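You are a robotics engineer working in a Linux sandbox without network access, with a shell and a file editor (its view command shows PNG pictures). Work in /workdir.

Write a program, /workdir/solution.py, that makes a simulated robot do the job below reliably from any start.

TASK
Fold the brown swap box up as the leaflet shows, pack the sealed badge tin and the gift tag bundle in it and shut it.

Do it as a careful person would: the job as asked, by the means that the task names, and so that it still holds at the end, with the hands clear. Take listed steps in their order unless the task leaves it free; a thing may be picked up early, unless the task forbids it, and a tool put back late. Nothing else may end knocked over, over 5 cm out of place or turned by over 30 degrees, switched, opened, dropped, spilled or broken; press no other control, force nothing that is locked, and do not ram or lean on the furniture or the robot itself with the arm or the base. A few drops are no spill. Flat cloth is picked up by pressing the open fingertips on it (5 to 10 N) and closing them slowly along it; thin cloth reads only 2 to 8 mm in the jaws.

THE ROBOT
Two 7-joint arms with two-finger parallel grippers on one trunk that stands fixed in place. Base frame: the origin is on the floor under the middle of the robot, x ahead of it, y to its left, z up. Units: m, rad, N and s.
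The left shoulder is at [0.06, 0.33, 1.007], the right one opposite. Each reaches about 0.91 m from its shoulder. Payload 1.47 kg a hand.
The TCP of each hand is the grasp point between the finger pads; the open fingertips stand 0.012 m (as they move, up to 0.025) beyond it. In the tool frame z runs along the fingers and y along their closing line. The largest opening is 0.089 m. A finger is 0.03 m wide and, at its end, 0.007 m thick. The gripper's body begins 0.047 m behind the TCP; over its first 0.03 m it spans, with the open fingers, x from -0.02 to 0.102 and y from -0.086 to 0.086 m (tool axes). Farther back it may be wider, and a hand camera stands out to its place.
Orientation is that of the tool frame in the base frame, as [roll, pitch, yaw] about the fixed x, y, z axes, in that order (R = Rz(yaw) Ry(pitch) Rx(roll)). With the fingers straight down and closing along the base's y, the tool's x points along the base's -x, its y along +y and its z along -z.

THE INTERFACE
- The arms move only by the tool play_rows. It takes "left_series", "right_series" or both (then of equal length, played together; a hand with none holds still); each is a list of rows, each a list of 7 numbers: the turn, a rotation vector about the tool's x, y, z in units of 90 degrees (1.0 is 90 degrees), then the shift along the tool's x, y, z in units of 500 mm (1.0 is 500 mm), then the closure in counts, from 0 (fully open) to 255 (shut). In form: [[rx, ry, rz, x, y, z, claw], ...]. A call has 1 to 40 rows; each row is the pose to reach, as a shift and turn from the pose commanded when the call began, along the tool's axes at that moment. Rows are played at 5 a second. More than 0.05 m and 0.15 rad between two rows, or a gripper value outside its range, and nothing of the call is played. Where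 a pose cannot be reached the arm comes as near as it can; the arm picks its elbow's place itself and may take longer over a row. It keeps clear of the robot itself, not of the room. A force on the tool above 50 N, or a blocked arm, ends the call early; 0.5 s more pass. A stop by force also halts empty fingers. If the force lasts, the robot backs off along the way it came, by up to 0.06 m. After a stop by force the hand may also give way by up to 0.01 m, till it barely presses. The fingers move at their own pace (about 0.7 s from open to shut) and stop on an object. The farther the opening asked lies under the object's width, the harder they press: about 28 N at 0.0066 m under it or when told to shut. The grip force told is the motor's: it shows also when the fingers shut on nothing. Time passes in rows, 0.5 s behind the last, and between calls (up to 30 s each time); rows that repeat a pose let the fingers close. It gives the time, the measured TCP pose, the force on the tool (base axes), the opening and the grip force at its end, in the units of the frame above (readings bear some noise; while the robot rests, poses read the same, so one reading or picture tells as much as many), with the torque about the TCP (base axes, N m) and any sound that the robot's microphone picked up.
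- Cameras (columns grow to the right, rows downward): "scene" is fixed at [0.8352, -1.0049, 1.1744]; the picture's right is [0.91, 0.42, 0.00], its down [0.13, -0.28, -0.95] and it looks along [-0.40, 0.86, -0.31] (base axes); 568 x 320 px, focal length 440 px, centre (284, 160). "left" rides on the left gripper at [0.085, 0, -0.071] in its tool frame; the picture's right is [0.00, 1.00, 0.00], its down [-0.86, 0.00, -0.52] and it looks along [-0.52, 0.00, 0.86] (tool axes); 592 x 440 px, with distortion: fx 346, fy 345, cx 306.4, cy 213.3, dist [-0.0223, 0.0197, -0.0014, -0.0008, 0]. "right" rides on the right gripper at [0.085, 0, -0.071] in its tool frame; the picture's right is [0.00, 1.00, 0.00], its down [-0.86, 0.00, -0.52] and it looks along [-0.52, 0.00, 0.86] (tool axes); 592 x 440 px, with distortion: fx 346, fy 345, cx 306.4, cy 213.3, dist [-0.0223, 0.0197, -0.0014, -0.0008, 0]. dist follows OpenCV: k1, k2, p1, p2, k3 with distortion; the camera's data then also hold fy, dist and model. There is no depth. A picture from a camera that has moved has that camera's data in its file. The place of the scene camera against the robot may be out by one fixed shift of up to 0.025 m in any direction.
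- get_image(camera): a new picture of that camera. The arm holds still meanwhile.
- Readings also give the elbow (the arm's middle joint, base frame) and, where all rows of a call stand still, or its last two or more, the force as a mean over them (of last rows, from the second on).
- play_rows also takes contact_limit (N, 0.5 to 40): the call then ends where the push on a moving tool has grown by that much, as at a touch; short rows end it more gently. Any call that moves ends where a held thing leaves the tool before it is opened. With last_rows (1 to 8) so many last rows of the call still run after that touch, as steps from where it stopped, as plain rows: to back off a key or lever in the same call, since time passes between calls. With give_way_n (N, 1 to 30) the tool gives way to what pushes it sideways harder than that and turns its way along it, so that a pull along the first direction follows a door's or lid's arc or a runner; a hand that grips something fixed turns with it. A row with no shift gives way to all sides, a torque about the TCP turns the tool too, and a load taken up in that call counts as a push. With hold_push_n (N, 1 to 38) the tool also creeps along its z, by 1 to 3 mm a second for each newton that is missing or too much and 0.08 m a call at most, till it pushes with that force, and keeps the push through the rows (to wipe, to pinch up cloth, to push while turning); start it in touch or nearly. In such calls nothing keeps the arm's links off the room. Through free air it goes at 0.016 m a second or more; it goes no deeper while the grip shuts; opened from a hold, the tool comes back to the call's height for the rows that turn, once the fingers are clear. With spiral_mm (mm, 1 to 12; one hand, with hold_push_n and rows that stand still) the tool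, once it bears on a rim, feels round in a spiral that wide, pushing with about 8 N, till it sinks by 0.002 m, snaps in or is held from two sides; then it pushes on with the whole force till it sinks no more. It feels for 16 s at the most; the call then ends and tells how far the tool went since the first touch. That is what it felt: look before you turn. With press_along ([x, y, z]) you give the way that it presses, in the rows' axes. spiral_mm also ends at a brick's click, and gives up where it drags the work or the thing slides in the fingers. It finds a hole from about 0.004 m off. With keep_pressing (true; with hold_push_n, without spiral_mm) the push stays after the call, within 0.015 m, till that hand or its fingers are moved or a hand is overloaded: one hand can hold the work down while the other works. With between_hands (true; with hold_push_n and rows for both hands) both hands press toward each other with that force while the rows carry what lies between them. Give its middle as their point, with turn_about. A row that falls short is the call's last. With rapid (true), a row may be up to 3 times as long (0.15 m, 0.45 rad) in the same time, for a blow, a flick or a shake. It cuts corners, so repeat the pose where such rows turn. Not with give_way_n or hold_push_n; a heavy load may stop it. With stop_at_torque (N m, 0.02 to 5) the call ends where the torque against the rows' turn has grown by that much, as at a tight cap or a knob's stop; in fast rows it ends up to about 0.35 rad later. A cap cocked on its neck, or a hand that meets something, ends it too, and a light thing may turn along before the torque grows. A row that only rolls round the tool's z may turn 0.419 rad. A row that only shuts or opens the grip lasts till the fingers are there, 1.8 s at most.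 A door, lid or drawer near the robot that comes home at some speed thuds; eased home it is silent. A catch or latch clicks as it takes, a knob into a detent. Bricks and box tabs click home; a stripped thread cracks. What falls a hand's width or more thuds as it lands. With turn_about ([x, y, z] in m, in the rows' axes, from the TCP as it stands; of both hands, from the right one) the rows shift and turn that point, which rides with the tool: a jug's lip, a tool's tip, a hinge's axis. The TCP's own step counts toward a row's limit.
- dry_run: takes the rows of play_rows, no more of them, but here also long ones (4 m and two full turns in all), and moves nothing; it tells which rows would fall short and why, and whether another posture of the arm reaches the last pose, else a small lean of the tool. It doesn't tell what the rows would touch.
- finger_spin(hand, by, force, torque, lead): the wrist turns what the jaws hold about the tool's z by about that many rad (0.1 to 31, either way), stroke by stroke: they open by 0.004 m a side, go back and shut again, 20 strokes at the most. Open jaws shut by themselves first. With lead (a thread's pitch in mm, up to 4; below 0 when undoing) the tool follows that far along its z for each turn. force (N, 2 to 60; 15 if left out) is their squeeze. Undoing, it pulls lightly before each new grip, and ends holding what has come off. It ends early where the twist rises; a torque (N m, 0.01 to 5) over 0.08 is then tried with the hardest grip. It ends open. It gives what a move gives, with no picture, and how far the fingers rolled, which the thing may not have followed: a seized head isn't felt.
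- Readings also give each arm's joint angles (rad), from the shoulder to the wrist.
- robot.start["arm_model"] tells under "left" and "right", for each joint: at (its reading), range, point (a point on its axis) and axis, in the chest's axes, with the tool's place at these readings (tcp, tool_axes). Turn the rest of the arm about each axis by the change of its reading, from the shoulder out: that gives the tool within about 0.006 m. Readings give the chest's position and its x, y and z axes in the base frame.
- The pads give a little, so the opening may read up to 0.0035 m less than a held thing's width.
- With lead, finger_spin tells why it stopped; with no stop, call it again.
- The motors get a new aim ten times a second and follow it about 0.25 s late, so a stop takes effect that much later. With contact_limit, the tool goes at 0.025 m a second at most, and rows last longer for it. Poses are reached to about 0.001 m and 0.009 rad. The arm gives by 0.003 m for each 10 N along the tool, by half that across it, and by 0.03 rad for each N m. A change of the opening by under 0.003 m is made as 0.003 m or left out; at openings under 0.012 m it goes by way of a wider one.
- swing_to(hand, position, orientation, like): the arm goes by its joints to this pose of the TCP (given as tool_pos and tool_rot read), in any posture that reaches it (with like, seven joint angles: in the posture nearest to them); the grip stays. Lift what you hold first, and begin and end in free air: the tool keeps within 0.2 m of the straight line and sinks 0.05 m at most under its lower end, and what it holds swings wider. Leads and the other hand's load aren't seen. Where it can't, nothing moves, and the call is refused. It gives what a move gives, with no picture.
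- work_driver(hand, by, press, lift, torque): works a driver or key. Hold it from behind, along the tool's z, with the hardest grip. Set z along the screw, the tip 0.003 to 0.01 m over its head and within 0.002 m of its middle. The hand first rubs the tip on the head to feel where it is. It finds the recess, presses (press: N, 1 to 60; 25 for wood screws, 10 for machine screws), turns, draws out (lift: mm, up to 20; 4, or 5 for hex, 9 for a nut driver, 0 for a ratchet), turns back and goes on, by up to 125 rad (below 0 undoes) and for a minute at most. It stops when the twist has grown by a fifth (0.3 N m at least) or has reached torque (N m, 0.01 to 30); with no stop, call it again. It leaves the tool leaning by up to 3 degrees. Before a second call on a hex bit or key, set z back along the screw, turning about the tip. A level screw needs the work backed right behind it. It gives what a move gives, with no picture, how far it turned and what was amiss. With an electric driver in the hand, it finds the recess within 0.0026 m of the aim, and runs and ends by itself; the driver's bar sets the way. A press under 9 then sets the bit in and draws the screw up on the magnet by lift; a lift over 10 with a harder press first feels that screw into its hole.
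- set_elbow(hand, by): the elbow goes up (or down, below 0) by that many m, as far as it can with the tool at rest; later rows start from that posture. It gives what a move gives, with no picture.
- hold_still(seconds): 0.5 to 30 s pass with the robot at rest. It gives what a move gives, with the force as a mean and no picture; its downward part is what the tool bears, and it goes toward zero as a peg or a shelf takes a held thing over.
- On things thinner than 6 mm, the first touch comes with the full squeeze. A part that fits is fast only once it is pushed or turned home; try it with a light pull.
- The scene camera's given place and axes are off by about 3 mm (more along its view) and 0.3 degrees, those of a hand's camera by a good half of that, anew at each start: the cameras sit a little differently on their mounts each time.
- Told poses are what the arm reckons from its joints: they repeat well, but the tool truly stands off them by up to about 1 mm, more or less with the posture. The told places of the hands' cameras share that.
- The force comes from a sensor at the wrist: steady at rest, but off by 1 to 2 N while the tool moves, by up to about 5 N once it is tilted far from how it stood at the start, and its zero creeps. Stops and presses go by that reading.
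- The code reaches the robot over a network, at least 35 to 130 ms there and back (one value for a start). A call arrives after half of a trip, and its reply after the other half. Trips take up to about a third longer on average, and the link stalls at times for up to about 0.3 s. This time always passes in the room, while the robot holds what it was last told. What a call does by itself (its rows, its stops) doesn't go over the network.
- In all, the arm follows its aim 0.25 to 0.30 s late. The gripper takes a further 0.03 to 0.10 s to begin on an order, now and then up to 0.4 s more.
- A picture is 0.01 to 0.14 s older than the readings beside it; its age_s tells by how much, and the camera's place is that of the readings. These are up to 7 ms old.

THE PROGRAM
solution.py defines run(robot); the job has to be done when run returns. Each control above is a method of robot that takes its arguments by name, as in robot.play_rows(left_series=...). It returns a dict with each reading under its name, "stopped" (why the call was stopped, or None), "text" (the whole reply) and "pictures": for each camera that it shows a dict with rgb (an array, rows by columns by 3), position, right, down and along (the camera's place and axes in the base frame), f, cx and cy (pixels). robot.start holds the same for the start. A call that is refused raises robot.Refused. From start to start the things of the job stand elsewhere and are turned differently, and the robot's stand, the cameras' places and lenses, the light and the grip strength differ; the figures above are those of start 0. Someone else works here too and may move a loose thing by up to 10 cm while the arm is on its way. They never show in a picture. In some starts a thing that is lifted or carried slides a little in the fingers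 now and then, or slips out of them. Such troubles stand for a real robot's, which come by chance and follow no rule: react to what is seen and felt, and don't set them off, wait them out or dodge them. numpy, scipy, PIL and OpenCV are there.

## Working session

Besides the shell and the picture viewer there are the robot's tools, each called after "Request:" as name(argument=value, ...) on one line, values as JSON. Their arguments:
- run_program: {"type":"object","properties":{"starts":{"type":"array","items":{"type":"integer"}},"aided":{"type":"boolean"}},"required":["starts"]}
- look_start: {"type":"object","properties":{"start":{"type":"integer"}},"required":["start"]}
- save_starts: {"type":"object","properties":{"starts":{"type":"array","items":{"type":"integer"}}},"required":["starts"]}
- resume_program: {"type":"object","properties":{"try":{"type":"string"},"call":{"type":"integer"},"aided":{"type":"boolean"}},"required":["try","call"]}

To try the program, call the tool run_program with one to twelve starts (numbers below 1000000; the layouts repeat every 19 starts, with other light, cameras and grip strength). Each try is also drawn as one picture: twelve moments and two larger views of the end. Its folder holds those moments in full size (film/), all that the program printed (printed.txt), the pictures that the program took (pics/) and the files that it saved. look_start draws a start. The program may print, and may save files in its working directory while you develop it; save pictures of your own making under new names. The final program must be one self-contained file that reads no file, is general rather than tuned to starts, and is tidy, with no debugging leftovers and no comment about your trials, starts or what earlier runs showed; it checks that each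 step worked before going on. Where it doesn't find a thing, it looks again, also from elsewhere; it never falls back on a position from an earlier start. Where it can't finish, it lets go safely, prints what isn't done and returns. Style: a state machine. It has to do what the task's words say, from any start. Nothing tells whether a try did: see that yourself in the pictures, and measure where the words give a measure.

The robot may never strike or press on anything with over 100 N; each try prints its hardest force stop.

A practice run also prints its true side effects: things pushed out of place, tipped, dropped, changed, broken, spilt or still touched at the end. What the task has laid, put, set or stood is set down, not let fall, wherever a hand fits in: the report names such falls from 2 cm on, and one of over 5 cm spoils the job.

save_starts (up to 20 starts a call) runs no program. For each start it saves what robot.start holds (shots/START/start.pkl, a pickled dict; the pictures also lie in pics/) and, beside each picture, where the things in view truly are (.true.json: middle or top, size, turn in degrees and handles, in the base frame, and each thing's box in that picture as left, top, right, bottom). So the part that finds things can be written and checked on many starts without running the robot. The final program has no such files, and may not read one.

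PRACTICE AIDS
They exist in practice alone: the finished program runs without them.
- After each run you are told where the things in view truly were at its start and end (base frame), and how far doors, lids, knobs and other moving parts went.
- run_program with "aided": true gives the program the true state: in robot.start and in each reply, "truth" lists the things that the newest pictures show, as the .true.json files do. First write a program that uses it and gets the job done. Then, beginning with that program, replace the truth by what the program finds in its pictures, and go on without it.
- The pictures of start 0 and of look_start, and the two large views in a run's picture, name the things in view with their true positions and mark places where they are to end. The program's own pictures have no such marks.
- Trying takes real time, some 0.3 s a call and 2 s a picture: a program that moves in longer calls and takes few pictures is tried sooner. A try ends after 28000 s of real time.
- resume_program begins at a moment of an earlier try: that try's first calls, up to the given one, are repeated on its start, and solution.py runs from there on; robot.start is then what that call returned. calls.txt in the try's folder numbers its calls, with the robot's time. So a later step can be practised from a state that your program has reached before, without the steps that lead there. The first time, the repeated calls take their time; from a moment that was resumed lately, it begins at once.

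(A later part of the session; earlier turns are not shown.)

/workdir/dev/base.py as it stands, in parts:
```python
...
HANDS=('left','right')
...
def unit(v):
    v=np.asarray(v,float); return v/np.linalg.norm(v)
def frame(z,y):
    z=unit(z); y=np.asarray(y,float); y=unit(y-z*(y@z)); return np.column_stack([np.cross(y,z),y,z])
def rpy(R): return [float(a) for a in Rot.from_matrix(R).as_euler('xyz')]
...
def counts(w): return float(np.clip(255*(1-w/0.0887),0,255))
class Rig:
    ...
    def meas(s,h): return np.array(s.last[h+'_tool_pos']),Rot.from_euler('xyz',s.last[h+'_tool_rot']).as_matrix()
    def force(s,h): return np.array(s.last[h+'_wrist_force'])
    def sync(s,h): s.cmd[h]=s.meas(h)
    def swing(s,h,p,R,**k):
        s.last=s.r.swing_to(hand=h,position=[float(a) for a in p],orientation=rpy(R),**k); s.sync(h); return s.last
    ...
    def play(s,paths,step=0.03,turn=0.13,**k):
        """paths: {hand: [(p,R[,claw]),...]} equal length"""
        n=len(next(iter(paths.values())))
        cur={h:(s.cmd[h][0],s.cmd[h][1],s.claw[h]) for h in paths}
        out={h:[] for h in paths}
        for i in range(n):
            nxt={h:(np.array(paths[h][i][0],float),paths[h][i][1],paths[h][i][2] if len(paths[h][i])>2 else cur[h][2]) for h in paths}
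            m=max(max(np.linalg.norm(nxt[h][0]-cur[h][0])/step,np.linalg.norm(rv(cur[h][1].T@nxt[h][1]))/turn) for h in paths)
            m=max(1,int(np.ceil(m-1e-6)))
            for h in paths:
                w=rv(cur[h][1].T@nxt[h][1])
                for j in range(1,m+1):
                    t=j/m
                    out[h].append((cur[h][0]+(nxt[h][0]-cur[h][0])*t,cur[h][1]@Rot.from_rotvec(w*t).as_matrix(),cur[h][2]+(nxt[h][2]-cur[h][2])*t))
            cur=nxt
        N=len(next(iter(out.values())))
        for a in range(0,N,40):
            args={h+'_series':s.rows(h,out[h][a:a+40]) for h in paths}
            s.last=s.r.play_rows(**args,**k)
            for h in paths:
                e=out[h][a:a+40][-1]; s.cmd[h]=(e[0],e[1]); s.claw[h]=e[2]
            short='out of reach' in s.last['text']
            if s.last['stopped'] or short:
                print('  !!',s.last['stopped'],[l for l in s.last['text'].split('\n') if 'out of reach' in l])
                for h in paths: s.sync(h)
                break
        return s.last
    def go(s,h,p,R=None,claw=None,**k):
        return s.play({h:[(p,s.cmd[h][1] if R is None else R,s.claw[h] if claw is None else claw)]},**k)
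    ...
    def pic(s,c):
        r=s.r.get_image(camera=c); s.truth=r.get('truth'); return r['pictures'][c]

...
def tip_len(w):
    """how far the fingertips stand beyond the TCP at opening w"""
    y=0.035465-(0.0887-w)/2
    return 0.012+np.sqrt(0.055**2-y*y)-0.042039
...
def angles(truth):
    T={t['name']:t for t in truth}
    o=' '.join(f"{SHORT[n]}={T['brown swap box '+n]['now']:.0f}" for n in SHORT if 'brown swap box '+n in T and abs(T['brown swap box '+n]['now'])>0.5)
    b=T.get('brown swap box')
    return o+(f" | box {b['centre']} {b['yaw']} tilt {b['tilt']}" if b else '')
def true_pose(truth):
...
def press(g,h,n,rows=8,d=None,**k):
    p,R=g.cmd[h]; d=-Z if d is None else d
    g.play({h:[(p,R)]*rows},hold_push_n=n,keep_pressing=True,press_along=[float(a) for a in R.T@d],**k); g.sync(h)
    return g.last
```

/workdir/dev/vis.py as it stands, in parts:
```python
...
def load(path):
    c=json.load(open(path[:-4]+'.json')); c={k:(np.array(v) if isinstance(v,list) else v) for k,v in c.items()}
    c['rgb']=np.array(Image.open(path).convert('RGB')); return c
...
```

```bash
cd /workdir/dev && cat > e5.py <<'E'
def run(robot):
    g=Rig(robot)
    o,B=true_pose(robot.start['truth'])
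    W=lambda x,y,z: o+B@np.array([x,y,z])/1000
    ex,ey=B[:,0],B[:,1]
    h='left'
    def pads():
        p,R=g.meas(h); w=g.last[h+'_width']; s=np.sign(R[:,1]@ex)
        return [np.round(B.T@(p+R[:,2]*tip_len(w)+k*s*R[:,1]*w/2-o)*1000,1)[[0,2]].tolist() for k in (-1,1)]
    def st(tag):
        print(tag,pads(),'F',np.round(B.T@g.force(h),1).tolist(),'T',np.round(B.T@g.last[h+'_ft_torque'],2).tolist(),'grip',g.last[h+'_gripper_force'],angles(g.last['truth']))
    g.pic('scene')
    def pose(a,b,y=0):
        """a: tip of the outer pad, b: where the inner finger bears (x,z in mm)"""
        d=np.array(b,float)-a; L=np.linalg.norm(d); d/=L
        w=(L-(5.8 if d[1]<0 else 0)*min(1,-d[1]/0.02))/1000
        yy=ex*d[0]+Z*d[1]; zz=ex*d[1]-Z*d[0]
        R=frame(zz,yy)
        if R[:,0]@ey<0: R=frame(zz,-yy)
        return W(a[0],y,a[1])+yy*w/2-zz*tip_len(w),R,counts(w)
    def E(th):
        t=np.radians(th); return np.array([-76.5-43.5*np.cos(t)-1.5*np.sin(t),1.5+43.5*np.sin(t)-1.5*np.cos(t)])
    g.go('right',g.cmd['right'][0]+[-0.1,-0.2,0])
    p,R,c=pose((-124,0),(-40,3))
    g.swing(h,p+Z*0.1,R); g.go(h,p+Z*0.008,R,c); 
    g.go(h,p-Z*0.004,R,c,step=0.002,contact_limit=3); st('touch')
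    dn=lambda:[float(a) for a in g.cmd[h][1].T@-Z]
    p0=g.cmd[h][0]; dz=p0-p
    g.play({h:[(p0,R,c)]*8},hold_push_n=15,press_along=dn()); st('press'); print(g.last['text'][-900:])
    dz=Z*-0.003; 
    g.sync(h); dz=g.cmd[h][0]-p; dz=Z*dz[2]
    path=[pose((-122,0),(-42,3)),pose((-120,0),(-44,3)),pose((-120,0),(-47,3))]
    n=10
    for k in range(1,n+1):
        th=50*k/n; path.append(pose(E(th),(-47+5.8*min(1,k)-20*k/n,3)))
    path=[(p+dz,R,c) for p,R,c in path]
    g.play({h:path},hold_push_n=15,press_along=dn()); st('flick'); g.sync(h)
    g.pic('left'); g.pic('scene')
    g.go(h,g.cmd[h][0]+Z*0.003,claw=g.claw[h]-50); st('open')
    g.go(h,g.cmd[h][0]+Z*0.05); st('up')
    for k in range(3):
        g.last=robot.hold_still(seconds=5); st('wait')
    g.pic('left')
E
cat base.py e5.py > ../solution.py
```

```text
(no output)
```

Request:
run_program(starts=[10], aided=true)

```text
start 10: the program ran to its end; ended at 36 s after 15 calls; force stops 0; side effects: none; picture: runs/008_start10/film.png
truly, at the start (base frame, m): brown swap box middle [0.553, 0.015, 0.736], turned -22.0 degrees; sealed badge tin middle [0.817, 0.031, 0.743], turned -119.0 degrees; brown swap box inside top [0.554, 0.016, 0.738], turned -22.0 degrees; gift tag bundle middle [0.451, 0.208, 0.743], turned -78.0 degrees; brown swap box left lid wing middle [0.544, 0.228, 0.736], turned to 0.0 degrees (shut 90.0, open 0.0); brown swap box left back ear middle [0.499, 0.142, 0.736], turned to 0.0 degrees (shut 90.0, open 0.0); brown swap box inner wall middle [0.498, -0.122, 0.736], turned to 0.0 degrees (shut 90.0, open 0.0); brown swap box wall top middle [0.507, -0.099, 0.736], turned to 0.0 degrees (shut 90.0, open 0.0); brown swap box front wall middle [0.517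, -0.076, 0.736], turned to -0.0 degrees (shut 90.0, open 0.0); brown swap box lid middle [0.625, 0.192, 0.736], turned to 0.0 degrees (shut 90.0, open 0.0); brown swap box lid flap middle [0.658, 0.274, 0.736], turned to 0.0 degrees (shut 90.0, open 0.0); brown swap box left front ear middle [0.425, -0.042, 0.736], turned to -0.0 degrees (shut 90.0, open 0.0); brown swap box back wall middle [0.59, 0.106, 0.736], turned to -0.0 degrees (shut 90.0, open 0.0); brown swap box right front ear middle [0.607, -0.115, 0.736], turned to -0.0 degrees (shut 90.0, open 0.0); brown swap box left side middle [0.462, 0.051, 0.736], turned to 0.0 degrees (shut 90.0, open 0.0); tape measure case middle [0.319, 0.007, 0.771], turned -30.0 degrees
truly, at the end (base frame, m): brown swap box middle [0.55, 0.017, 0.737], turned -22.0 degrees; sealed badge tin middle [0.817, 0.031, 0.743], turned -119.0 degrees; brown swap box inside top [0.55, 0.018, 0.738], turned -22.0 degrees; gift tag bundle middle [0.451, 0.208, 0.743], turned -78.0 degrees; brown swap box left side middle [0.459, 0.053, 0.74], turned to 9.6 degrees (shut 90.0, open 0.0); brown swap box left back ear middle [0.495, 0.143, 0.74], turned to 0.0 degrees (shut 90.0, open 0.0); brown swap box left front ear middle [0.422, -0.041, 0.74], turned to -0.0 degrees (shut 90.0, open 0.0); brown swap box front wall middle [0.513, -0.075, 0.737], turned to 0.1 degrees (shut 90.0, open 0.0); brown swap box back wall middle [0.586, 0.108, 0.737], turned to -0.0 degrees (shut 90.0, open 0.0); brown swap box wall top middle [0.504, -0.098, 0.737], turned to -0.0 degrees (shut 90.0, open 0.0); tape measure case middle [0.319, 0.007, 0.771], turned -30.0 degrees; brown swap box inner wall middle [0.495, -0.121, 0.737], turned to -0.0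 degrees (shut 90.0, open 0.0); brown swap box right side middle [0.641, -0.02, 0.737], turned to 0.1 degrees (shut 90.0, open 0.0); brown swap box left lid wing middle [0.539, 0.23, 0.737], turned to 0.0 degrees (shut 90.0, open 0.0); brown swap box right back ear middle [0.677, 0.071, 0.737], turned to 0.1 degrees (shut 90.0, open 0.0); brown swap box right front ear middle [0.603, -0.113, 0.737], turned to 0.1 degrees (shut 90.0, open 0.0)
truly, parts that move: brown swap box left lid wing turns from 90 (shut) to 0 (open) degrees: 0 at the start, 0 to 0 on the way, 0 at the end; brown swap box left back ear turns from 90 (shut) to 0 (open) degrees: 0 at the start, 0 to 0 on the way, 0 at the end; brown swap box inner wall turns from 90 (shut) to 0 (open) degrees: 0 at the start, 0 to 0 on the way, -0 at the end; brown swap box wall top turns from 90 (shut) to 0 (open) degrees: 0 at the start, 0 to 0 on the way, -0 at the end; brown swap box front wall turns from 90 (shut) to 0 (open) degrees: -0 at the start, -0 to 0.1 on the way, 0.1 at the end; brown swap box lid turns from 90 (shut) to 0 (open) degrees: 0 at the start, 0 to 0 on the way, 0 at the end; brown swap box lid flap turns from 90 (shut) to 0 (open) degrees: 0 at the start, 0 to 0 on the way, 0 at the end; brown swap box left front ear turns from 90 (shut) to 0 (open) degrees: -0 at the start, -0 to -0 on the way, -0 at the end
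  !! stopped in row 6 (left hand): the force on the tool changed by as much as was asked; the commanded pose now lies on the row's line, as far along as the tool got []
touch [[-124.3, 0.3], [-40.2, 3.0]] F [-0.2, 0.1, 1.1] T [0.02, -0.05, -0.01] grip 0.2  | box [0.554, 0.015, 0.736] -22.0 tilt 0
press [[-124.4, 0.2], [-37.7, 2.6]] F [-3.6, -0.6, 15.1] T [-0.0, 0.41, -0.02] grip 7.7  | box [0.554, 0.014, 0.736] -22.0 tilt 0
clock: 13.1
left_tool_pos: [0.4777, 0.0452, 0.7492]
left_tool_rot: [3.114, 0.0, 1.189]
left_wrist_force: [-3.6, 0.8, 15.1]
left_mean force: [-3.45, 0.66, 14.46]
left_ft_torque: [0.15, 0.38, -0.02]
left_width: 0.0868
left_gripper_force: 7.7
left_joint angles: [1.503, 0.756, -0.939, 2.063, 0.902, 0.768, 1.187]
left_elbow: [0.1181, 0.11, 1.1989]
right_tool_pos: [0.3917, -0.3116, 1.0273]
right_tool_rot: [-3.14, 0.002, -3.142]
right_wrist_force: [0.0, 0.6, -0.4]
right_mean force: [0.04, 0.57, -0.4]
right_ft_torque: [-0.08, 0.01, -0.01]
right_width: 0.0887
right_gripper_force: 0.2
right_joint angles: [0.108, -0.503, -0.042, 2.337, -0.023, 1.304, -3.065]
right_elbow: [-0.0341, -0.343, 1.2892]
left joints allow a turn about the tool's z of: [5.585, -1.92]
chest position: [-0.0003, 0.0001, 1.007]
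chest axes: [[1.0, 0.0, 0.0003], [0.0, 1.0, 0.0], [-0.0003, 0.0, 1.0]]
flick [[-108.6, 19.4], [-66.6, -8.5]] F [1.4, -0.4, 3.9] T [0.01, -0.13, 0.03] grip 0.1 LS=10 | box [0.545, 0.018, 0.736] -22.0 tilt 0
open [[-115.7, 27.9], [-60.9, -9.5]] F [-1.8, -0.5, 3.0] T [0.03, -0.11, 0.02] grip 0.1 LS=10 | box [0.549, 0.017, 0.736] -22.0 tilt 0
up [[-115.1, 76.2], [-61.3, 39.5]] F [-0.7, -0.5, 0.0] T [0.04, -0.08, 0.01] grip 0.1 LS=10 | box [0.55, 0.017, 0.737] -22.0 tilt 0
wait [[-115.1, 76.1], [-61.3, 39.2]] F [-0.4, -0.1, 0.3] T [0.0, -0.05, 0.04] grip 0.2 LS=10 | box [0.55, 0.017, 0.737] -22.0 tilt 0
wait [[-115.1, 76.1], [-61.3, 39.2]] F [-0.5, -0.2, 0.3] T [0.01, -0.07, 0.03] grip 0.0 LS=10 | box [0.55, 0.017, 0.737] -22.0 tilt 0
wait [[-115.1, 76.1], [-61.3, 39.2]] F [-0.5, -0.2, 0.4] T [0.01, -0.07, 0.03] grip 0.1 LS=10 | box [0.55, 0.017, 0.737] -22.0 tilt 0
```

```bash
cd /workdir; python3 dev/show.py 008 -s 4: -n 3 -g 1.5
```

```text
['010_left.png', '011_scene.png', '020_left.png']
```

View /workdir/pics/s.png

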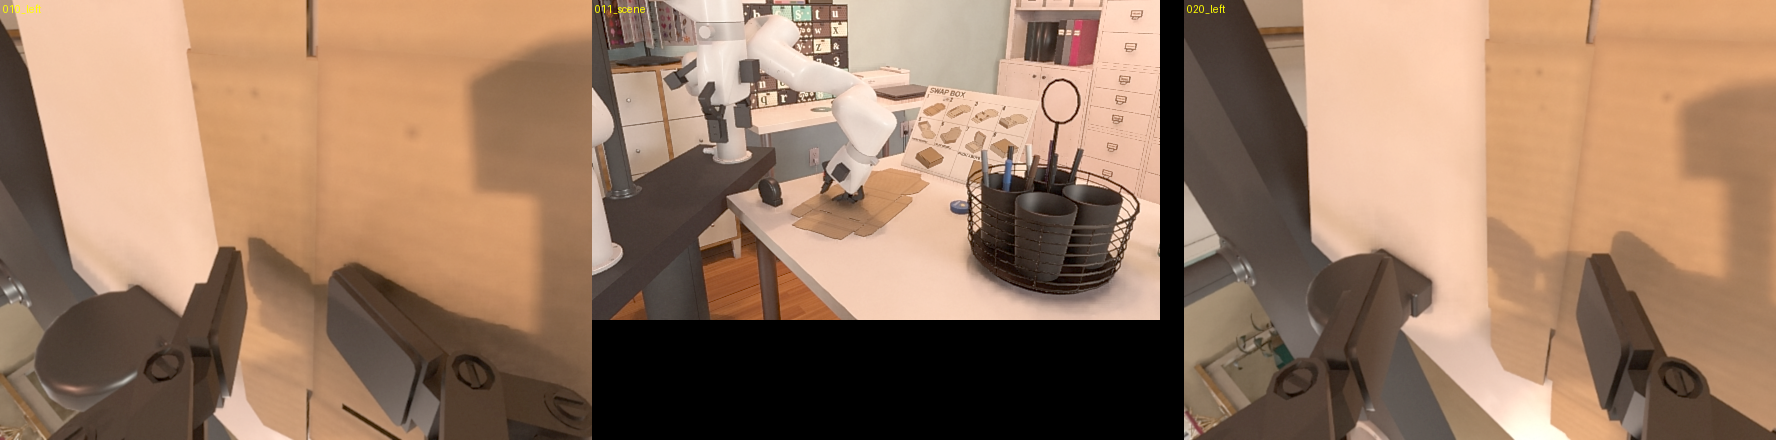

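```bash
cd /workdir/dev
cat > e6.py <<'E'
def run(robot):
    g=Rig(robot)
    g.pic('scene')
    o,B=true_pose(g.truth)
    W=lambda x,y,z: o+B@np.array([x,y,z])/1000
    ex,ey=B[:,0],B[:,1]
    h='left'; w=0.03
    def padpos(h='left'):
        p,R=g.meas(h); w=g.last[h+'_width']; s=np.sign(R[:,1]@ex)
        return B.T@(p+R[:,2]*tip_len(w)-s*R[:,1]*w/2-o)*1000
    def st(tag,h='left'):
        print(tag,np.round(padpos(h),1)[[0,2]].tolist(),'F',np.round(B.T@g.force(h),1)[[0,2]].tolist(),angles(g.last['truth']))
    def pose(x,y,z,phi):
        f=np.radians(phi); yy=ex*np.cos(f)+Z*np.sin(f); zz=ex*np.sin(f)-Z*np.cos(f)
        R=frame(zz,yy)
        if R[:,0]@ey<0: R=frame(zz,-yy)
        return W(x,y,z)+yy*w/2-zz*tip_len(w),R,counts(w)
    g.go(h,*pose(-128,45,100,20))
    g.go(h,*pose(-135,45,30,40))
    zr=unit(-Z+ey*0.6); Rr=frame(zr,ey)
    if Rr[:,0]@ex<0: Rr=frame(zr,-ey)
    pr=W(-30,-45,3)-zr*tip_len(0)
    g.swing('right',pr+Z*0.1,Rr); g.go('right',pr+Z*0.012,Rr,claw=255)
    g.go('right',pr-Z*0.005,step=0.002,contact_limit=3)
    press(g,'right',15,rows=10)
    g.go(h,*pose(-130,45,10,40))
    g.go(h,*pose(-130,45,-2,40),step=0.002,contact_limit=2); st('table')
    z0=padpos()[2]+0.5
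    g.go(h,*pose(-115,45,z0,40),step=0.003); st('under')
    def P(th,r=36):
        t=np.radians(th); return pose(-76.5-r*np.cos(t)-1.5*np.sin(t),45,1.5+r*np.sin(t)-1.5*np.cos(t),40)
    cur=10
    for th in (20,30,45,60,90,105,120,135):
        g.play({h:[P(t) for t in np.arange(cur,th+1,5)]}); st(f'at{th}')
        back=max(5,th-50)
        g.play({h:[P(t) for t in np.arange(th,back-1,-5)]}); st(f'   back'); cur=back
    g.pic('scene'); g.pic('left')
    for k in range(3):
        g.last=robot.hold_still(seconds=10); st('wait')
E
cat base.py e6.py > ../solution.py
```

```text
(no output)
```

Request:
resume_program(try="008_start10", call=15, aided=true)

```text
start 10: the program ran to its end; ended at 131 s after 31 calls; force stops 0; side effects: swap box is still touched; swap box left side is still touched; picture: runs/009_start10/film.png
truly, at the start (base frame, m): brown swap box middle [0.553, 0.015, 0.736], turned -22.0 degrees; sealed badge tin middle [0.817, 0.031, 0.743], turned -119.0 degrees; brown swap box inside top [0.554, 0.016, 0.738], turned -22.0 degrees; gift tag bundle middle [0.451, 0.208, 0.743], turned -78.0 degrees; brown swap box left lid wing middle [0.544, 0.228, 0.736], turned to 0.0 degrees (shut 90.0, open 0.0); brown swap box left back ear middle [0.499, 0.142, 0.736], turned to 0.0 degrees (shut 90.0, open 0.0); brown swap box inner wall middle [0.498, -0.122, 0.736], turned to 0.0 degrees (shut 90.0, open 0.0); brown swap box wall top middle [0.507, -0.099, 0.736], turned to 0.0 degrees (shut 90.0, open 0.0); brown swap box front wall middle [0.517, -0.076, 0.736], turned to -0.0 degrees (shut 90.0, open 0.0); brown swap box lid middle [0.625, 0.192, 0.736], turned to 0.0 degrees (shut 90.0, open 0.0); brown swap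 box lid flap middle [0.658, 0.274, 0.736], turned to 0.0 degrees (shut 90.0, open 0.0); brown swap box left front ear middle [0.425, -0.042, 0.736], turned to -0.0 degrees (shut 90.0, open 0.0); brown swap box back wall middle [0.59, 0.106, 0.736], turned to -0.0 degrees (shut 90.0, open 0.0); brown swap box right front ear middle [0.607, -0.115, 0.736], turned to -0.0 degrees (shut 90.0, open 0.0); brown swap box left side middle [0.462, 0.051, 0.736], turned to 0.0 degrees (shut 90.0, open 0.0); tape measure case middle [0.319, 0.007, 0.771], turned -30.0 degrees
truly, at the end (base frame, m): brown swap box middle [0.555, 0.016, 0.736], turned -23.0 degrees; sealed badge tin middle [0.817, 0.031, 0.743], turned -119.0 degrees; brown swap box inside top [0.556, 0.017, 0.738], turned -23.0 degrees; gift tag bundle middle [0.451, 0.208, 0.743], turned -78.0 degrees; brown swap box front wall middle [0.516, -0.074, 0.737], turned to 0.2 degrees (shut 90.0, open 0.0); brown swap box left side middle [0.48, 0.048, 0.757], turned to 74.9 degrees (shut 90.0, open 0.0); brown swap box left front ear middle [0.44, -0.044, 0.757], turned to -0.0 degrees (shut 90.0, open 0.0); brown swap box left back ear middle [0.519, 0.138, 0.757], turned to 0.0 degrees (shut 90.0, open 0.0); brown swap box wall top middle [0.506, -0.097, 0.737], turned to -0.0 degrees (shut 90.0, open 0.0); brown swap box inner wall middle [0.497, -0.12, 0.737], turned to -0.0 degrees (shut 90.0, open 0.0); brown swap box back wall middle [0.594, 0.106, 0.736], turned to 0.0 degrees (shut 90.0, open 0.0); brown swap box right front ear middle [0.605, -0.115, 0.737], turned to 0.2 degrees (shut 90.0, open 0.0); brown swap box right side middle [0.645, -0.023, 0.737], turned to 0.1 degrees (shut 90.0, open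 0.0); brown swap box left lid wing middle [0.551, 0.229, 0.737], turned to 0.0 degrees (shut 90.0, open 0.0); brown swap box lid middle [0.631, 0.191, 0.736], turned to -0.0 degrees (shut 90.0, open 0.0); tape measure case middle [0.319, 0.007, 0.771], turned -30.0 degrees
truly, parts that move: brown swap box left lid wing turns from 90 (shut) to 0 (open) degrees: 0 at the start, 0 to 0 on the way, 0 at the end; brown swap box left back ear turns from 90 (shut) to 0 (open) degrees: 0 at the start, 0 to 0 on the way, 0 at the end; brown swap box inner wall turns from 90 (shut) to 0 (open) degrees: 0 at the start, 0 to 0 on the way, -0 at the end; brown swap box wall top turns from 90 (shut) to 0 (open) degrees: 0 at the start, 0 to 0 on the way, -0 at the end; brown swap box front wall turns from 90 (shut) to 0 (open) degrees: -0 at the start, -0 to 0.2 on the way, 0.2 at the end; brown swap box lid turns from 90 (shut) to 0 (open) degrees: 0 at the start, 0 to 0 on the way, -0 at the end; brown swap box lid flap turns from 90 (shut) to 0 (open) degrees: 0 at the start, 0 to 0 on the way, 0 at the end; brown swap box left front ear turns from 90 (shut) to 0 (open) degrees: -0 at the start, -0 to -0 on the way, -0 at the end
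  !! stopped in row 8 (right hand): the force on the tool changed by as much as was asked; the commanded pose now lies on the row's line, as far along as the tool got []
  !! stopped in row 6 (left hand): the force on the tool changed by as much as was asked; the commanded pose now lies on the row's line, as far along as the tool got []
table [-129.7, 4.3] F [0.4, -0.2] LS=10 | box [0.551, 0.017, 0.736] -22.0 tilt 0
under [-114.9, 4.7] F [-1.6, -0.6] LS=11 | box [0.551, 0.017, 0.736] -22.0 tilt 0
at20 [-111.0, 11.4] F [-1.5, -2.5] LS=21 | box [0.552, 0.017, 0.736] -22.0 tilt 0
   back [-111.5, 4.0] F [-1.7, 2.5] LS=13 | box [0.552, 0.017, 0.736] -22.0 tilt 0
at30 [-108.0, 16.5] F [-1.2, -4.2] LS=29 | box [0.553, 0.017, 0.737] -22.0 tilt 0
   back [-111.0, 4.3] F [0.3, 1.2] LS=13 | box [0.553, 0.017, 0.736] -22.0 tilt 0
at45 [-103.2, 24.6] F [-1.8, -4.3] LS=40 | box [0.553, 0.017, 0.737] -22.0 tilt 0
   back [-111.2, 4.0] F [-0.1, 2.3] LS=17 | box [0.553, 0.017, 0.736] -22.0 tilt 0
at60 [-97.2, 30.4] F [-3.3, -2.7] LS=50 | box [0.554, 0.016, 0.736] -23.0 tilt 0
   back [-110.4, 5.7] F [0.4, 0.0] LS=23 | box [0.554, 0.016, 0.736] -23.0 tilt 0
at90 [-79.1, 38.0] F [-4.4, 1.5] LS=78 | box [0.555, 0.016, 0.736] -23.0 tilt 0
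   back [-104.2, 23.6] F [0.1, 0.0] LS=38 | box [0.555, 0.016, 0.736] -23.0 tilt 0
at105 [-68.4, 38.4] F [-3.5, 2.8] LS=94 | box [0.555, 0.016, 0.736] -23.0 tilt 0
   back [-97.2, 29.6] F [0.2, -0.3] LS=49 | box [0.555, 0.016, 0.736] -23.0 tilt 0
at120 [-58.9, 35.1] F [-3.0, 3.4] LS=110 | box [0.555, 0.016, 0.736] -23.0 tilt 0
   back [-89.0, 34.7] F [-0.3, -0.2] LS=62 | box [0.555, 0.016, 0.736] -23.0 tilt 0
at135 [-51.4, 29.5] F [-2.4, 2.7] LS=126 | box [0.555, 0.016, 0.736] -23.0 tilt 0
   back [-81.0, 36.6] F [-0.4, -0.8] LS=75 | box [0.555, 0.016, 0.736] -23.0 tilt 0
wait [-80.9, 36.6] F [-0.7, -0.2] LS=75 | box [0.555, 0.016, 0.736] -23.0 tilt 0
wait [-80.9, 36.6] F [-0.6, -0.3] LS=75 | box [0.555, 0.016, 0.736] -23.0 tilt 0
wait [-80.9, 36.6] F [-0.5, -0.1] LS=75 | box [0.555, 0.016, 0.736] -23.0 tilt 0
```

```bash
cd /workdir/dev
python3 - <<'E'
s=open('e6.py').read()
a=s.index("    g.go(h,*pose(-128,45,100,20))")
s=s[:a]+'''
    def P(th,r=34):
        t=np.radians(th); return pose(-76.5-r*np.cos(t)-1.5*np.sin(t),45,1.5+r*np.sin(t)-1.5*np.cos(t),np.interp(th,[90,150],[40,5]))
    g.play({h:[P(t) for t in (70,60,50)]}); st('free')
    cur=50
    for th,wait in ((120,0),(120,0),(120,15),(135,0),(145,0),(155,0),(165,0)):
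        g.play({h:[P(t) for t in np.arange(cur,th+1,5)]}); st(f'at{th}')
        if wait: g.last=robot.hold_still(seconds=wait); st('wait')
        back=max(5,th-80)
        g.play({h:[P(t) for t in np.arange(th,back-1,-5)]}); st(f'   back'); cur=back
    g.pic('scene'); g.pic('left')
    for k in range(3):
        g.last=robot.hold_still(seconds=10); st('wait')
'''
open('e7.py','w').write(s)
E
cat base.py e7.py > ../solution.py; tail -3 ../runs/009_start10/calls.txt
```

```text
44 109.4 s hold_still
45 120.0 s hold_still
46 130.6 s hold_still
```

Request:
resume_program(try="009_start10", call=44, aided=true)

```text
start 10: the program ran to its end; ended at 218 s after 22 calls; force stops 0; side effects: swap box is still touched; picture: runs/010_start10/film.png
truly, at the start (base frame, m): brown swap box middle [0.553, 0.015, 0.736], turned -22.0 degrees; sealed badge tin middle [0.817, 0.031, 0.743], turned -119.0 degrees; brown swap box inside top [0.554, 0.016, 0.738], turned -22.0 degrees; gift tag bundle middle [0.451, 0.208, 0.743], turned -78.0 degrees; brown swap box left lid wing middle [0.544, 0.228, 0.736], turned to 0.0 degrees (shut 90.0, open 0.0); brown swap box left back ear middle [0.499, 0.142, 0.736], turned to 0.0 degrees (shut 90.0, open 0.0); brown swap box inner wall middle [0.498, -0.122, 0.736], turned to 0.0 degrees (shut 90.0, open 0.0); brown swap box wall top middle [0.507, -0.099, 0.736], turned to 0.0 degrees (shut 90.0, open 0.0); brown swap box front wall middle [0.517, -0.076, 0.736], turned to -0.0 degrees (shut 90.0, open 0.0); brown swap box lid middle [0.625, 0.192, 0.736], turned to 0.0 degrees (shut 90.0, open 0.0); brown swap box lid flap middle [0.658, 0.274, 0.736], turned to 0.0 degrees (shut 90.0, open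 0.0); brown swap box left front ear middle [0.425, -0.042, 0.736], turned to -0.0 degrees (shut 90.0, open 0.0); brown swap box back wall middle [0.59, 0.106, 0.736], turned to -0.0 degrees (shut 90.0, open 0.0); brown swap box right front ear middle [0.607, -0.115, 0.736], turned to -0.0 degrees (shut 90.0, open 0.0); brown swap box left side middle [0.462, 0.051, 0.736], turned to 0.0 degrees (shut 90.0, open 0.0); tape measure case middle [0.319, 0.007, 0.771], turned -30.0 degrees
truly, at the end (base frame, m): brown swap box middle [0.557, 0.013, 0.736], turned -26.0 degrees; sealed badge tin middle [0.817, 0.031, 0.743], turned -119.0 degrees; brown swap box inside top [0.558, 0.014, 0.738], turned -26.0 degrees; gift tag bundle middle [0.451, 0.208, 0.743], turned -78.0 degrees; brown swap box front wall middle [0.514, -0.075, 0.737], turned to 0.1 degrees (shut 90.0, open 0.0); brown swap box left side middle [0.485, 0.048, 0.758], turned to 80.4 degrees (shut 90.0, open 0.0); brown swap box left front ear middle [0.441, -0.042, 0.758], turned to -1.1 degrees (shut 90.0, open 0.0); brown swap box left back ear middle [0.528, 0.136, 0.758], turned to -1.1 degrees (shut 90.0, open 0.0); brown swap box wall top middle [0.503, -0.098, 0.737], turned to -0.0 degrees (shut 90.0, open 0.0); brown swap box inner wall middle [0.493, -0.12, 0.737], turned to -0.0 degrees (shut 90.0, open 0.0); brown swap box back wall middle [0.6, 0.101, 0.736], turned to 0.0 degrees (shut 90.0, open 0.0); brown swap box right front ear middle [0.601, -0.12, 0.737], turned to 0.2 degrees (shut 90.0, open 0.0); brown swap box right side middle [0.646, -0.03, 0.737], turned to 0.1 degrees (shut 90.0, open 0.0); brown swap box left lid wing middle [0.563, 0.226, 0.737], turned to 0.0 degrees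 (shut 90.0, open 0.0); brown swap box lid middle [0.641, 0.185, 0.736], turned to -0.0 degrees (shut 90.0, open 0.0); tape measure case middle [0.319, 0.007, 0.771], turned -30.0 degrees
truly, parts that move: brown swap box left lid wing turns from 90 (shut) to 0 (open) degrees: 0 at the start, 0 to 0 on the way, 0 at the end; brown swap box left back ear turns from 90 (shut) to 0 (open) degrees: 0 at the start, -8.8 to 0 on the way, -1.1 at the end; brown swap box inner wall turns from 90 (shut) to 0 (open) degrees: 0 at the start, 0 to 0 on the way, -0 at the end; brown swap box wall top turns from 90 (shut) to 0 (open) degrees: 0 at the start, 0 to 0 on the way, -0 at the end; brown swap box front wall turns from 90 (shut) to 0 (open) degrees: -0 at the start, -0 to 0.2 on the way, 0.1 at the end; brown swap box lid turns from 90 (shut) to 0 (open) degrees: 0 at the start, 0 to 0 on the way, -0 at the end; brown swap box lid flap turns from 90 (shut) to 0 (open) degrees: 0 at the start, 0 to 0 on the way, 0 at the end; brown swap box left front ear turns from 90 (shut) to 0 (open) degrees: -0 at the start, -8.8 to -0 on the way, -1.1 at the end
free [-98.8, 27.3] F [0.1, -0.3] LS=64 | box [0.555, 0.016, 0.736] -23.0 tilt 0
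at120 [-61.6, 32.3] F [-3.7, -0.3] LS=117 | box [0.555, 0.016, 0.736] -23.0 tilt 0
   back [-102.9, 22.8] F [-0.1, -0.1] LS=65 | box [0.555, 0.016, 0.736] -23.0 tilt 0
at120 [-62.6, 31.9] F [-3.6, 0.4] LS=116 | box [0.555, 0.016, 0.736] -23.0 tilt 0
   back [-103.6, 22.8] F [0.3, -0.2] LS=65 | box [0.555, 0.016, 0.736] -23.0 tilt 0
at120 [-62.9, 32.5] F [-3.6, -0.6] LS=115 | box [0.555, 0.016, 0.736] -24.0 tilt 0
wait [-62.2, 32.6] F [-3.0, -0.5] LS=115 | box [0.556, 0.016, 0.736] -24.0 tilt 0
   back [-103.9, 23.1] F [0.0, -0.2] LS=65 | box [0.556, 0.016, 0.736] -24.0 tilt 0
at135 [-54.8, 28.2] F [-4.3, 1.2] LS=129 | box [0.556, 0.016, 0.736] -24.0 tilt 0
   back [-96.5, 29.5] F [0.4, -0.1] LS=69 | box [0.556, 0.016, 0.736] -24.0 tilt 0
at145 [-50.7, 26.3] F [-5.2, 2.8] LS=135 LFE=-1 LBE=-1 | box [0.556, 0.015, 0.736] -24.0 tilt 0
   back [-92.3, 32.6] F [0.2, 0.2] LS=75 LFE=-1 LBE=-1 | box [0.556, 0.015, 0.736] -24.0 tilt 0
at155 [-49.6, 24.7] F [-10.5, 12.7] LS=137 LFE=-5 LBE=-5 | box [0.556, 0.015, 0.736] -24.0 tilt 0
   back [-86.4, 35.4] F [0.3, -0.1] LS=78 LFE=-1 LBE=-1 | box [0.556, 0.015, 0.736] -24.0 tilt 0
at165 [-45.5, 24.0] F [-12.2, 19.5] LS=139 LFE=-9 LBE=-9 | box [0.558, 0.013, 0.736] -26.0 tilt 0
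   back [-80.9, 36.0] F [0.0, -0.3] LS=80 LFE=-1 LBE=-1 | box [0.558, 0.013, 0.736] -26.0 tilt 0
wait [-81.1, 36.2] F [0.4, -0.2] LS=80 LFE=-1 LBE=-1 | box [0.558, 0.013, 0.736] -26.0 tilt 0
wait [-81.1, 36.2] F [0.3, -0.3] LS=80 LFE=-1 LBE=-1 | box [0.557, 0.013, 0.736] -26.0 tilt 0
wait [-81.1, 36.2] F [0.3, -0.3] LS=80 LFE=-1 LBE=-1 | box [0.557, 0.013, 0.736] -26.0 tilt 0
```

```bash
cd /workdir/dev
cat > kin.py <<'E'
class Arm:
    """Kinematics of one arm, for many poses at once."""
    def __init__(s,start,hand):
        m=start['arm_model'][hand]
        C=np.array(start['chest axes']).T; c=np.array(start['chest position'])
        s.at=np.array(m['at']); s.lo,s.hi=np.array(m['range']).T
        s.point=np.array(m['point'])@C.T+c
        ax=np.array(m['axis'])@C.T; s.axis=ax/np.linalg.norm(ax,axis=1)[:,None]
        s.tcp=C@np.array(m['tcp'])+c
        s.R0=Rot.from_matrix(C@np.array(m['tool_axes']).T).as_matrix()
        s.shoulder=s.point[0]
        s.K=np.array([np.cross(np.eye(3),a) for a in s.axis]); s.K2=s.K@s.K
        s.sign=np.sign(s.axis[0][2])
    def fk(s,q):
        q=np.atleast_2d(q); n=len(q); R=np.tile(np.eye(3),(n,1,1)); t=np.zeros((n,3))
        P=np.empty((n,7,3)); A=np.empty((n,7,3)); d=q-s.at; sn=np.sin(d); cs=1-np.cos(d)
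        for j in range(7):
            P[:,j]=R@s.point[j]+t; A[:,j]=R@s.axis[j]
            R=R@(np.eye(3)+sn[:,j,None,None]*s.K[j]+cs[:,j,None,None]*s.K2[j])
            t=P[:,j]-R@s.point[j]
        return R@s.tcp+t,R@s.R0,P,A
    def seed(s,p,R):
        """An elbow-up posture pointing at each pose, with the wrist rolled to suit."""
        d=p-0.2*R[:,:,2]-s.shoulder; r=np.hypot(d[:,0],d[:,1]); az=np.arctan2(d[:,1],d[:,0])
        q=np.zeros((len(p),7)); q[:,0]=s.sign*az
        q[:,1]=np.interp(r,[0.25,0.45,0.6,0.72],[-0.5,0.2,0.7,1.25]); q[:,3]=np.interp(r,[0.25,0.45,0.6,0.72],[2.7,2.0,1.3,0.5])
        q[:,5]=np.pi-q[:,3]-q[:,1]
        _,Rs,_,A=s.fk(q)
        M=Rs.transpose(0,2,1)@R
        roll=np.arctan2(M[:,1,0]-M[:,0,1],M[:,0,0]+M[:,1,1])
        q[:,6]=np.clip(roll*np.sign((A[:,6]*Rs[:,:,2]).sum(1)),s.lo[6],s.hi[6])
        return q
    def ik(s,p,R,q=None,iters=30):
        p=np.atleast_2d(p); R=np.reshape(R,(-1,3,3)); q=s.seed(p,R) if q is None else np.array(np.broadcast_to(q,(len(p),7)))
        for it in range(iters+1):
            pc,Rc,P,A=s.fk(q)
            e=np.hstack([p-pc,0.25*Rot.from_matrix(R@Rc.transpose(0,2,1)).as_rotvec()])
            err=np.linalg.norm(e,axis=1)
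            if it==iters or err.max()<1e-4: break
            J=np.concatenate([np.cross(A,pc[:,None]-P),0.25*A],2).transpose(0,2,1)
            dq=(J.transpose(0,2,1)@np.linalg.solve(J@J.transpose(0,2,1)+4e-4*np.eye(6),e[:,:,None]))[:,:,0]
            dq*=np.minimum(1,0.4/np.maximum(np.abs(dq).max(1),1e-9))[:,None]
            q=np.clip(q+dq,s.lo+0.03,s.hi-0.03)
        return q,err
E
cat > t1.py <<'E'
exec(open('base.py').read()); exec(open('kin.py').read())
st=pickle.load(open('../shots/10/start.pkl','rb'))
for h in HANDS:
    a=Arm(st,h); p,R,P,A=a.fk(st[h+'_joint angles']); print(p,st[h+'_tool_pos'],rpy(R[0]),P[0,3],st[h+'_elbow'])
a=Arm(st,'left')
print(a.fk([1.503, 0.756, -0.939, 2.063, 0.902, 0.768, 1.187])[0],[0.4777, 0.0452, 0.7492])
for h in HANDS:
  a=Arm(st,h)
  for lean in (0,20,40):
    print(h,lean)
    for az in range(0,360,45) if lean else [0]:
        d=np.array([np.cos(np.radians(az)),np.sin(np.radians(az)),0]); z=unit(-Z-d*np.tan(np.radians(lean)))
        xs=np.arange(0.35,0.95,0.02); p=np.array([[x,0,0.74] for x in xs])-z*0.025
        R=np.tile(frame(z,[1,0,0]),(len(xs),1,1)); t=time.time(); q,e=a.ik(p,R)
        print('  az',az,'max x',xs[e<1e-3].max() if (e<1e-3).any() else None,(e<1e-3).sum(),round(time.time()-t,3))
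E
python3 t1.py
```

```text
[[0.46403428 0.26359764 0.97356131]] [0.4642, 0.2632, 0.9733] [-3.14112039013415, 0.00030494493515198506, -3.1405826074807823] [0.10721944 0.49534174 1.24998497] [0.1069, 0.4949, 1.25]
[[ 0.49226442 -0.11140098  1.02853801]] [0.4926, -0.1114, 1.0277] [-3.13996334698552, 0.0031942868439713834, -3.1407395177348194] [ 0.1117385  -0.3048364   1.29907499] [0.112, -0.3052, 1.2991]
[[0.47793762 0.04524985 0.74903164]] [0.4777, 0.0452, 0.7492]
left 0
  az 0 max x 0.6900000000000003 18 0.009
left 20
  az 0 max x 0.5900000000000002 13 0.009
  az 45 max x 0.6500000000000002 16 0.009
  az 90 max x 0.7300000000000003 20 0.009
  az 135 max x 0.7900000000000004 23 0.009
  az 180 max x 0.7900000000000004 20 0.009
  az 225 max x 0.7300000000000003 20 0.009
  az 270 max x 0.6300000000000002 15 0.008
  az 315 max x 0.5900000000000002 13 0.009
left 40
  az 0 max x 0.5100000000000001 9 0.009
  az 45 max x 0.6100000000000002 14 0.009
  az 90 max x 0.7500000000000003 21 0.009
  az 135 max x 0.8500000000000004 26 0.009
  az 180 max x 0.8500000000000004 19 0.009
  az 225 max x 0.7300000000000003 17 0.009
  az 270 max x 0.5500000000000002 11 0.009
  az 315 max x 0.4700000000000001 7 0.009
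right 0
  az 0 max x 0.6900000000000003 18 0.009
right 20
  az 0 max x 0.5900000000000002 13 0.008
  az 45 max x 0.5900000000000002 13 0.009
  az 90 max x 0.6300000000000002 15 0.008
  az 135 max x 0.7300000000000003 20 0.009
  az 180 max x 0.7900000000000004 23 0.009
  az 225 max x 0.7900000000000004 23 0.009
  az 270 max x 0.7300000000000003 20 0.008
  az 315 max x 0.6700000000000003 17 0.008
right 40
  az 0 max x 0.5100000000000001 9 0.008
  az 45 max x 0.4700000000000001 7 0.008
  az 90 max x 0.5500000000000002 11 0.008
  az 135 max x 0.7300000000000003 20 0.008
  az 180 max x 0.8500000000000004 26 0.009
  az 225 max x 0.8500000000000004 26 0.009
  az 270 max x 0.7500000000000003 21 0.009
  az 315 max x 0.6100000000000002 14 0.009
```

```bash
cd /workdir/dev && cat > lab.py <<'E'
class Lab(Rig):
    def __init__(s,robot):
        super().__init__(robot)
        st=robot.start if 'arm_model' in robot.start else pickle.load(open('/workdir/shots/10/start.pkl','rb'))
        s.arm={h:Arm(st,h) for h in HANDS}
    def locate(s,cam='scene'):
        if cam: s.pic(cam); T=s.truth
        else: T=s.last['truth']
        s.o,s.B=true_pose(T); s.ex,s.ey=s.B[:,0],s.B[:,1]
    def W(s,v): return s.o+s.B@np.array(v,float)/1000
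    def pose(s,tip,z,y,w=0.0,finger=0,cam=None):
        """tip (mm, box frame) of the middle (finger=0) or of the pad on the -y side (finger=-1); z,y tool axes in box frame; cam: side the camera should be on"""
        R=s.B@frame(z,y); p=s.W(tip)-R[:,2]*tip_len(w)-finger*R[:,1]*w/2
        if cam is not None and R[:,0]@(s.B@np.array(cam,float))<0: R=R@np.diag([-1.,-1,1])
        return p,R,counts(w)
    def tip(s,h,toward=None):
        p,R=s.meas(h); w=s.last[h+'_width']; p=p+R[:,2]*tip_len(w)
        if toward is not None: p=p+np.sign(R[:,1]@(s.B@np.array(toward,float)))*R[:,1]*w/2
        return s.B.T@(p-s.o)*1000
    def st(s,tag,h,toward=None):
        print(tag,np.round(s.tip(h,toward),1).tolist(),'F',np.round(s.B.T@s.force(h),1).tolist(),angles(s.last['truth']),flush=True)
        snd=[l for l in s.last['text'].split('\n') if 'sound' in l or 'click' in l or 'heard' in l]
        if snd: print('   SOUND',snd)
    def approach(s,h,pose,up=0.09,gap=0.0):
        p,R,c=pose
        q,e=s.arm[h].ik(p,R)
        if e[0]>1e-3: print('IK fails',h,e,q)
        q2,e=s.arm[h].ik(p+Z*up,R,q[0])
        if s.cmd[h][0][2]<p[2]+up-0.02: s.go(h,[*s.cmd[h][0][:2],p[2]+up])
        s.swing(h,p+Z*up,R,like=[float(a) for a in q2[0]])
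        s.go(h,p+Z*gap,R,c)
    def hold(s,h,pose,n):
        p,R,c=pose; s.approach(h,pose,gap=0.007)
        s.go(h,p-Z*0.005,step=0.002,contact_limit=3); press(s,h,n,rows=10)
    def push(s,h,path,n,d,**k):
        R=s.cmd[h][1]; s.play({h:path},hold_push_n=n,press_along=[float(a) for a in R.T@d],**k); s.sync(h)
    def park(s,h):
        sg=1 if h=='left' else -1
        p=s.cmd[h][0]; s.go(h,[p[0],p[1],max(p[2],0.88)])
        R=frame(-Z,[sg,0,0]); R=R if R[1,0]*sg<0 else R@np.diag([-1.,-1,1])
        p=np.array([0.4,sg*0.36,0.98]); q,e=s.arm[h].ik(p,R); s.swing(h,p,R,like=[float(a) for a in q[0]])
def lean(d,deg):
    d=unit(d); return -Z*np.cos(np.radians(deg))-d*np.sin(np.radians(deg))
X=np.array([1.,0,0]); Y=np.array([0,1.,0])
E
sed -i "s/print('  !!',s.last\['stopped'\],/print('  !!',(s.last['stopped'] or '')[:75],/" base.py
sed -i "s/            if s.last\['stopped'\] or short:/            if s.last['stopped'] and 'as much as was asked' in s.last['stopped'] and not short:\n                for h in paths: s.sync(h)\n                break\n            if s.last['stopped'] or short:/" base.py
cat > e8.py <<'E'
def run(robot):
    g=Lab(robot); g.locate()
    g.park('right')
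    g.hold('left',g.pose((30,15,3),lean(Y,40),Y,cam=X),25); g.st('hold','left')
    g.locate(None)
    n=-X; h='right'
    P=lambda x,z,phi,y=-15: g.pose((x,y,z),lean(n,phi),-n,w=0.02,finger=-1,cam=-Y)
    g.approach(h,P(-126,8,3)); g.go(h,*P(-126,-5,3),step=0.002,contact_limit=2); g.st('table',h,n)
    z0=g.tip(h,n)[2]
    g.go(h,*P(-121,z0,3)); g.st('near',h,n)
    H=10
    g.push(h,[g.cmd[h]]*6,H,-g.B@n); g.st('push',h,n)
    p,R=g.cmd[h]
    path=[(p+g.B@(-n*(1-np.cos(t))+Z*np.sin(t))*0.0435,R) for t in np.radians(np.arange(4,41,4))]
    g.push(h,path,H,-g.B@n); g.st('flick',h,n)
    g.go(h,g.cmd[h][0]+g.B@n*0.02); g.st('off',h,n)
    g.pic('scene'); g.pic('right')
E
cat > mk.sh <<'E'
#!/bin/bash
cd /workdir/dev; cat base.py kin.py lab.py "$@" > ../solution.py
E
chmod +x mk.sh; ./mk.sh e8.py
```

```text
(no output)
```

Request:
run_program(starts=[10], aided=true)

```text
start 10: the program ran to its end; ended at 27 s after 16 calls; force stops 0; side effects: swap box is still touched; picture: runs/011_start10/film.png
truly, at the start (base frame, m): brown swap box middle [0.553, 0.015, 0.736], turned -22.0 degrees; sealed badge tin middle [0.817, 0.031, 0.743], turned -119.0 degrees; brown swap box inside top [0.554, 0.016, 0.738], turned -22.0 degrees; gift tag bundle middle [0.451, 0.208, 0.743], turned -78.0 degrees; brown swap box left lid wing middle [0.544, 0.228, 0.736], turned to 0.0 degrees (shut 90.0, open 0.0); brown swap box left back ear middle [0.499, 0.142, 0.736], turned to 0.0 degrees (shut 90.0, open 0.0); brown swap box inner wall middle [0.498, -0.122, 0.736], turned to 0.0 degrees (shut 90.0, open 0.0); brown swap box wall top middle [0.507, -0.099, 0.736], turned to 0.0 degrees (shut 90.0, open 0.0); brown swap box front wall middle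 [0.517, -0.076, 0.736], turned to -0.0 degrees (shut 90.0, open 0.0); brown swap box lid middle [0.625, 0.192, 0.736], turned to 0.0 degrees (shut 90.0, open 0.0); brown swap box lid flap middle [0.658, 0.274, 0.736], turned to 0.0 degrees (shut 90.0, open 0.0); brown swap box left front ear middle [0.425, -0.042, 0.736], turned to -0.0 degrees (shut 90.0, open 0.0); brown swap box back wall middle [0.59, 0.106, 0.736], turned to -0.0 degrees (shut 90.0, open 0.0); brown swap box right front ear middle [0.607, -0.115, 0.736], turned to -0.0 degrees (shut 90.0, open 0.0); brown swap box left side middle [0.462, 0.051, 0.736], turned to 0.0 degrees (shut 90.0, open 0.0); tape measure case middle [0.319, 0.007, 0.771], turned -30.0 degrees
truly, at the end (base frame, m): brown swap box middle [0.557, 0.013, 0.736], turned -22.0 degrees; sealed badge tin middle [0.817, 0.031, 0.743], turned -119.0 degrees; brown swap box inside top [0.558, 0.015, 0.738], turned -22.0 degrees; gift tag bundle middle [0.451, 0.208, 0.743], turned -78.0 degrees; brown swap box left side middle [0.466, 0.05, 0.736], turned to -0.0 degrees (shut 90.0, open 0.0); brown swap box back wall middle [0.594, 0.104, 0.736], turned to 0.0 degrees (shut 90.0, open 0.0); brown swap box right side middle [0.648, -0.024, 0.737], turned to 0.0 degrees (shut 90.0, open 0.0); brown swap box right back ear middle [0.684, 0.067, 0.737], turned to 0.0 degrees (shut 90.0, open 0.0); brown swap box left front ear middle [0.428, -0.043, 0.737], turned to 0.0 degrees (shut 90.0, open 0.0); brown swap box front wall middle [0.52, -0.078, 0.737], turned to 0.0 degrees (shut 90.0, open 0.0); brown swap box left back ear middle [0.503, 0.141, 0.737], turned to 0.0 degrees (shut 90.0, open 0.0); brown swap box wall top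 middle [0.51, -0.101, 0.737], turned to -0.0 degrees (shut 90.0, open 0.0); brown swap box right front ear middle [0.61, -0.117, 0.737], turned to 0.0 degrees (shut 90.0, open 0.0); brown swap box inner wall middle [0.501, -0.123, 0.737], turned to -0.0 degrees (shut 90.0, open 0.0); brown swap box lid middle [0.629, 0.19, 0.737], turned to -0.0 degrees (shut 90.0, open 0.0); tape measure case middle [0.319, 0.007, 0.771], turned -30.0 degrees
truly, parts that move: brown swap box left lid wing turns from 90 (shut) to 0 (open) degrees: 0 at the start, 0 to 0 on the way, 0 at the end; brown swap box left back ear turns from 90 (shut) to 0 (open) degrees: 0 at the start, 0 to 0 on the way, 0 at the end; brown swap box inner wall turns from 90 (shut) to 0 (open) degrees: 0 at the start, 0 to 0 on the way, -0 at the end; brown swap box wall top turns from 90 (shut) to 0 (open) degrees: 0 at the start, 0 to 0 on the way, -0 at the end; brown swap box front wall turns from 90 (shut) to 0 (open) degrees: -0 at the start, -0 to -0 on the way, 0 at the end; brown swap box lid turns from 90 (shut) to 0 (open) degrees: 0 at the start, 0 to 0 on the way, -0 at the end; brown swap box lid flap turns from 90 (shut) to 0 (open) degrees: 0 at the start, 0 to 0 on the way, 0 at the end; brown swap box left front ear turns from 90 (shut) to 0 (open) degrees: -0 at the start, -0 to -0 on the way, 0 at the end
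hold [32.9, 15.2, 5.3] F [-9.5, 1.8, 25.1]  | box [0.556, 0.014, 0.736] -22.0 tilt 0
table [-125.8, -15.2, 2.2] F [0.3, 0.1, 0.0]  | box [0.557, 0.014, 0.736] -22.0 tilt 0
near [-120.4, -14.4, 2.2] F [0.1, 0.0, 0.3]  | box [0.557, 0.014, 0.736] -22.0 tilt 0
push [-105.0, -14.4, 3.6] F [-1.6, 0.8, 3.1]  | box [0.557, 0.013, 0.736] -22.0 tilt 0
flick [-54.4, -14.8, 30.1] F [0.0, -0.1, -0.1]  | box [0.557, 0.013, 0.736] -22.0 tilt 0
off [-73.8, -15.1, 30.5] F [0.2, 0.2, -0.3]  | box [0.557, 0.013, 0.736] -22.0 tilt 0
```

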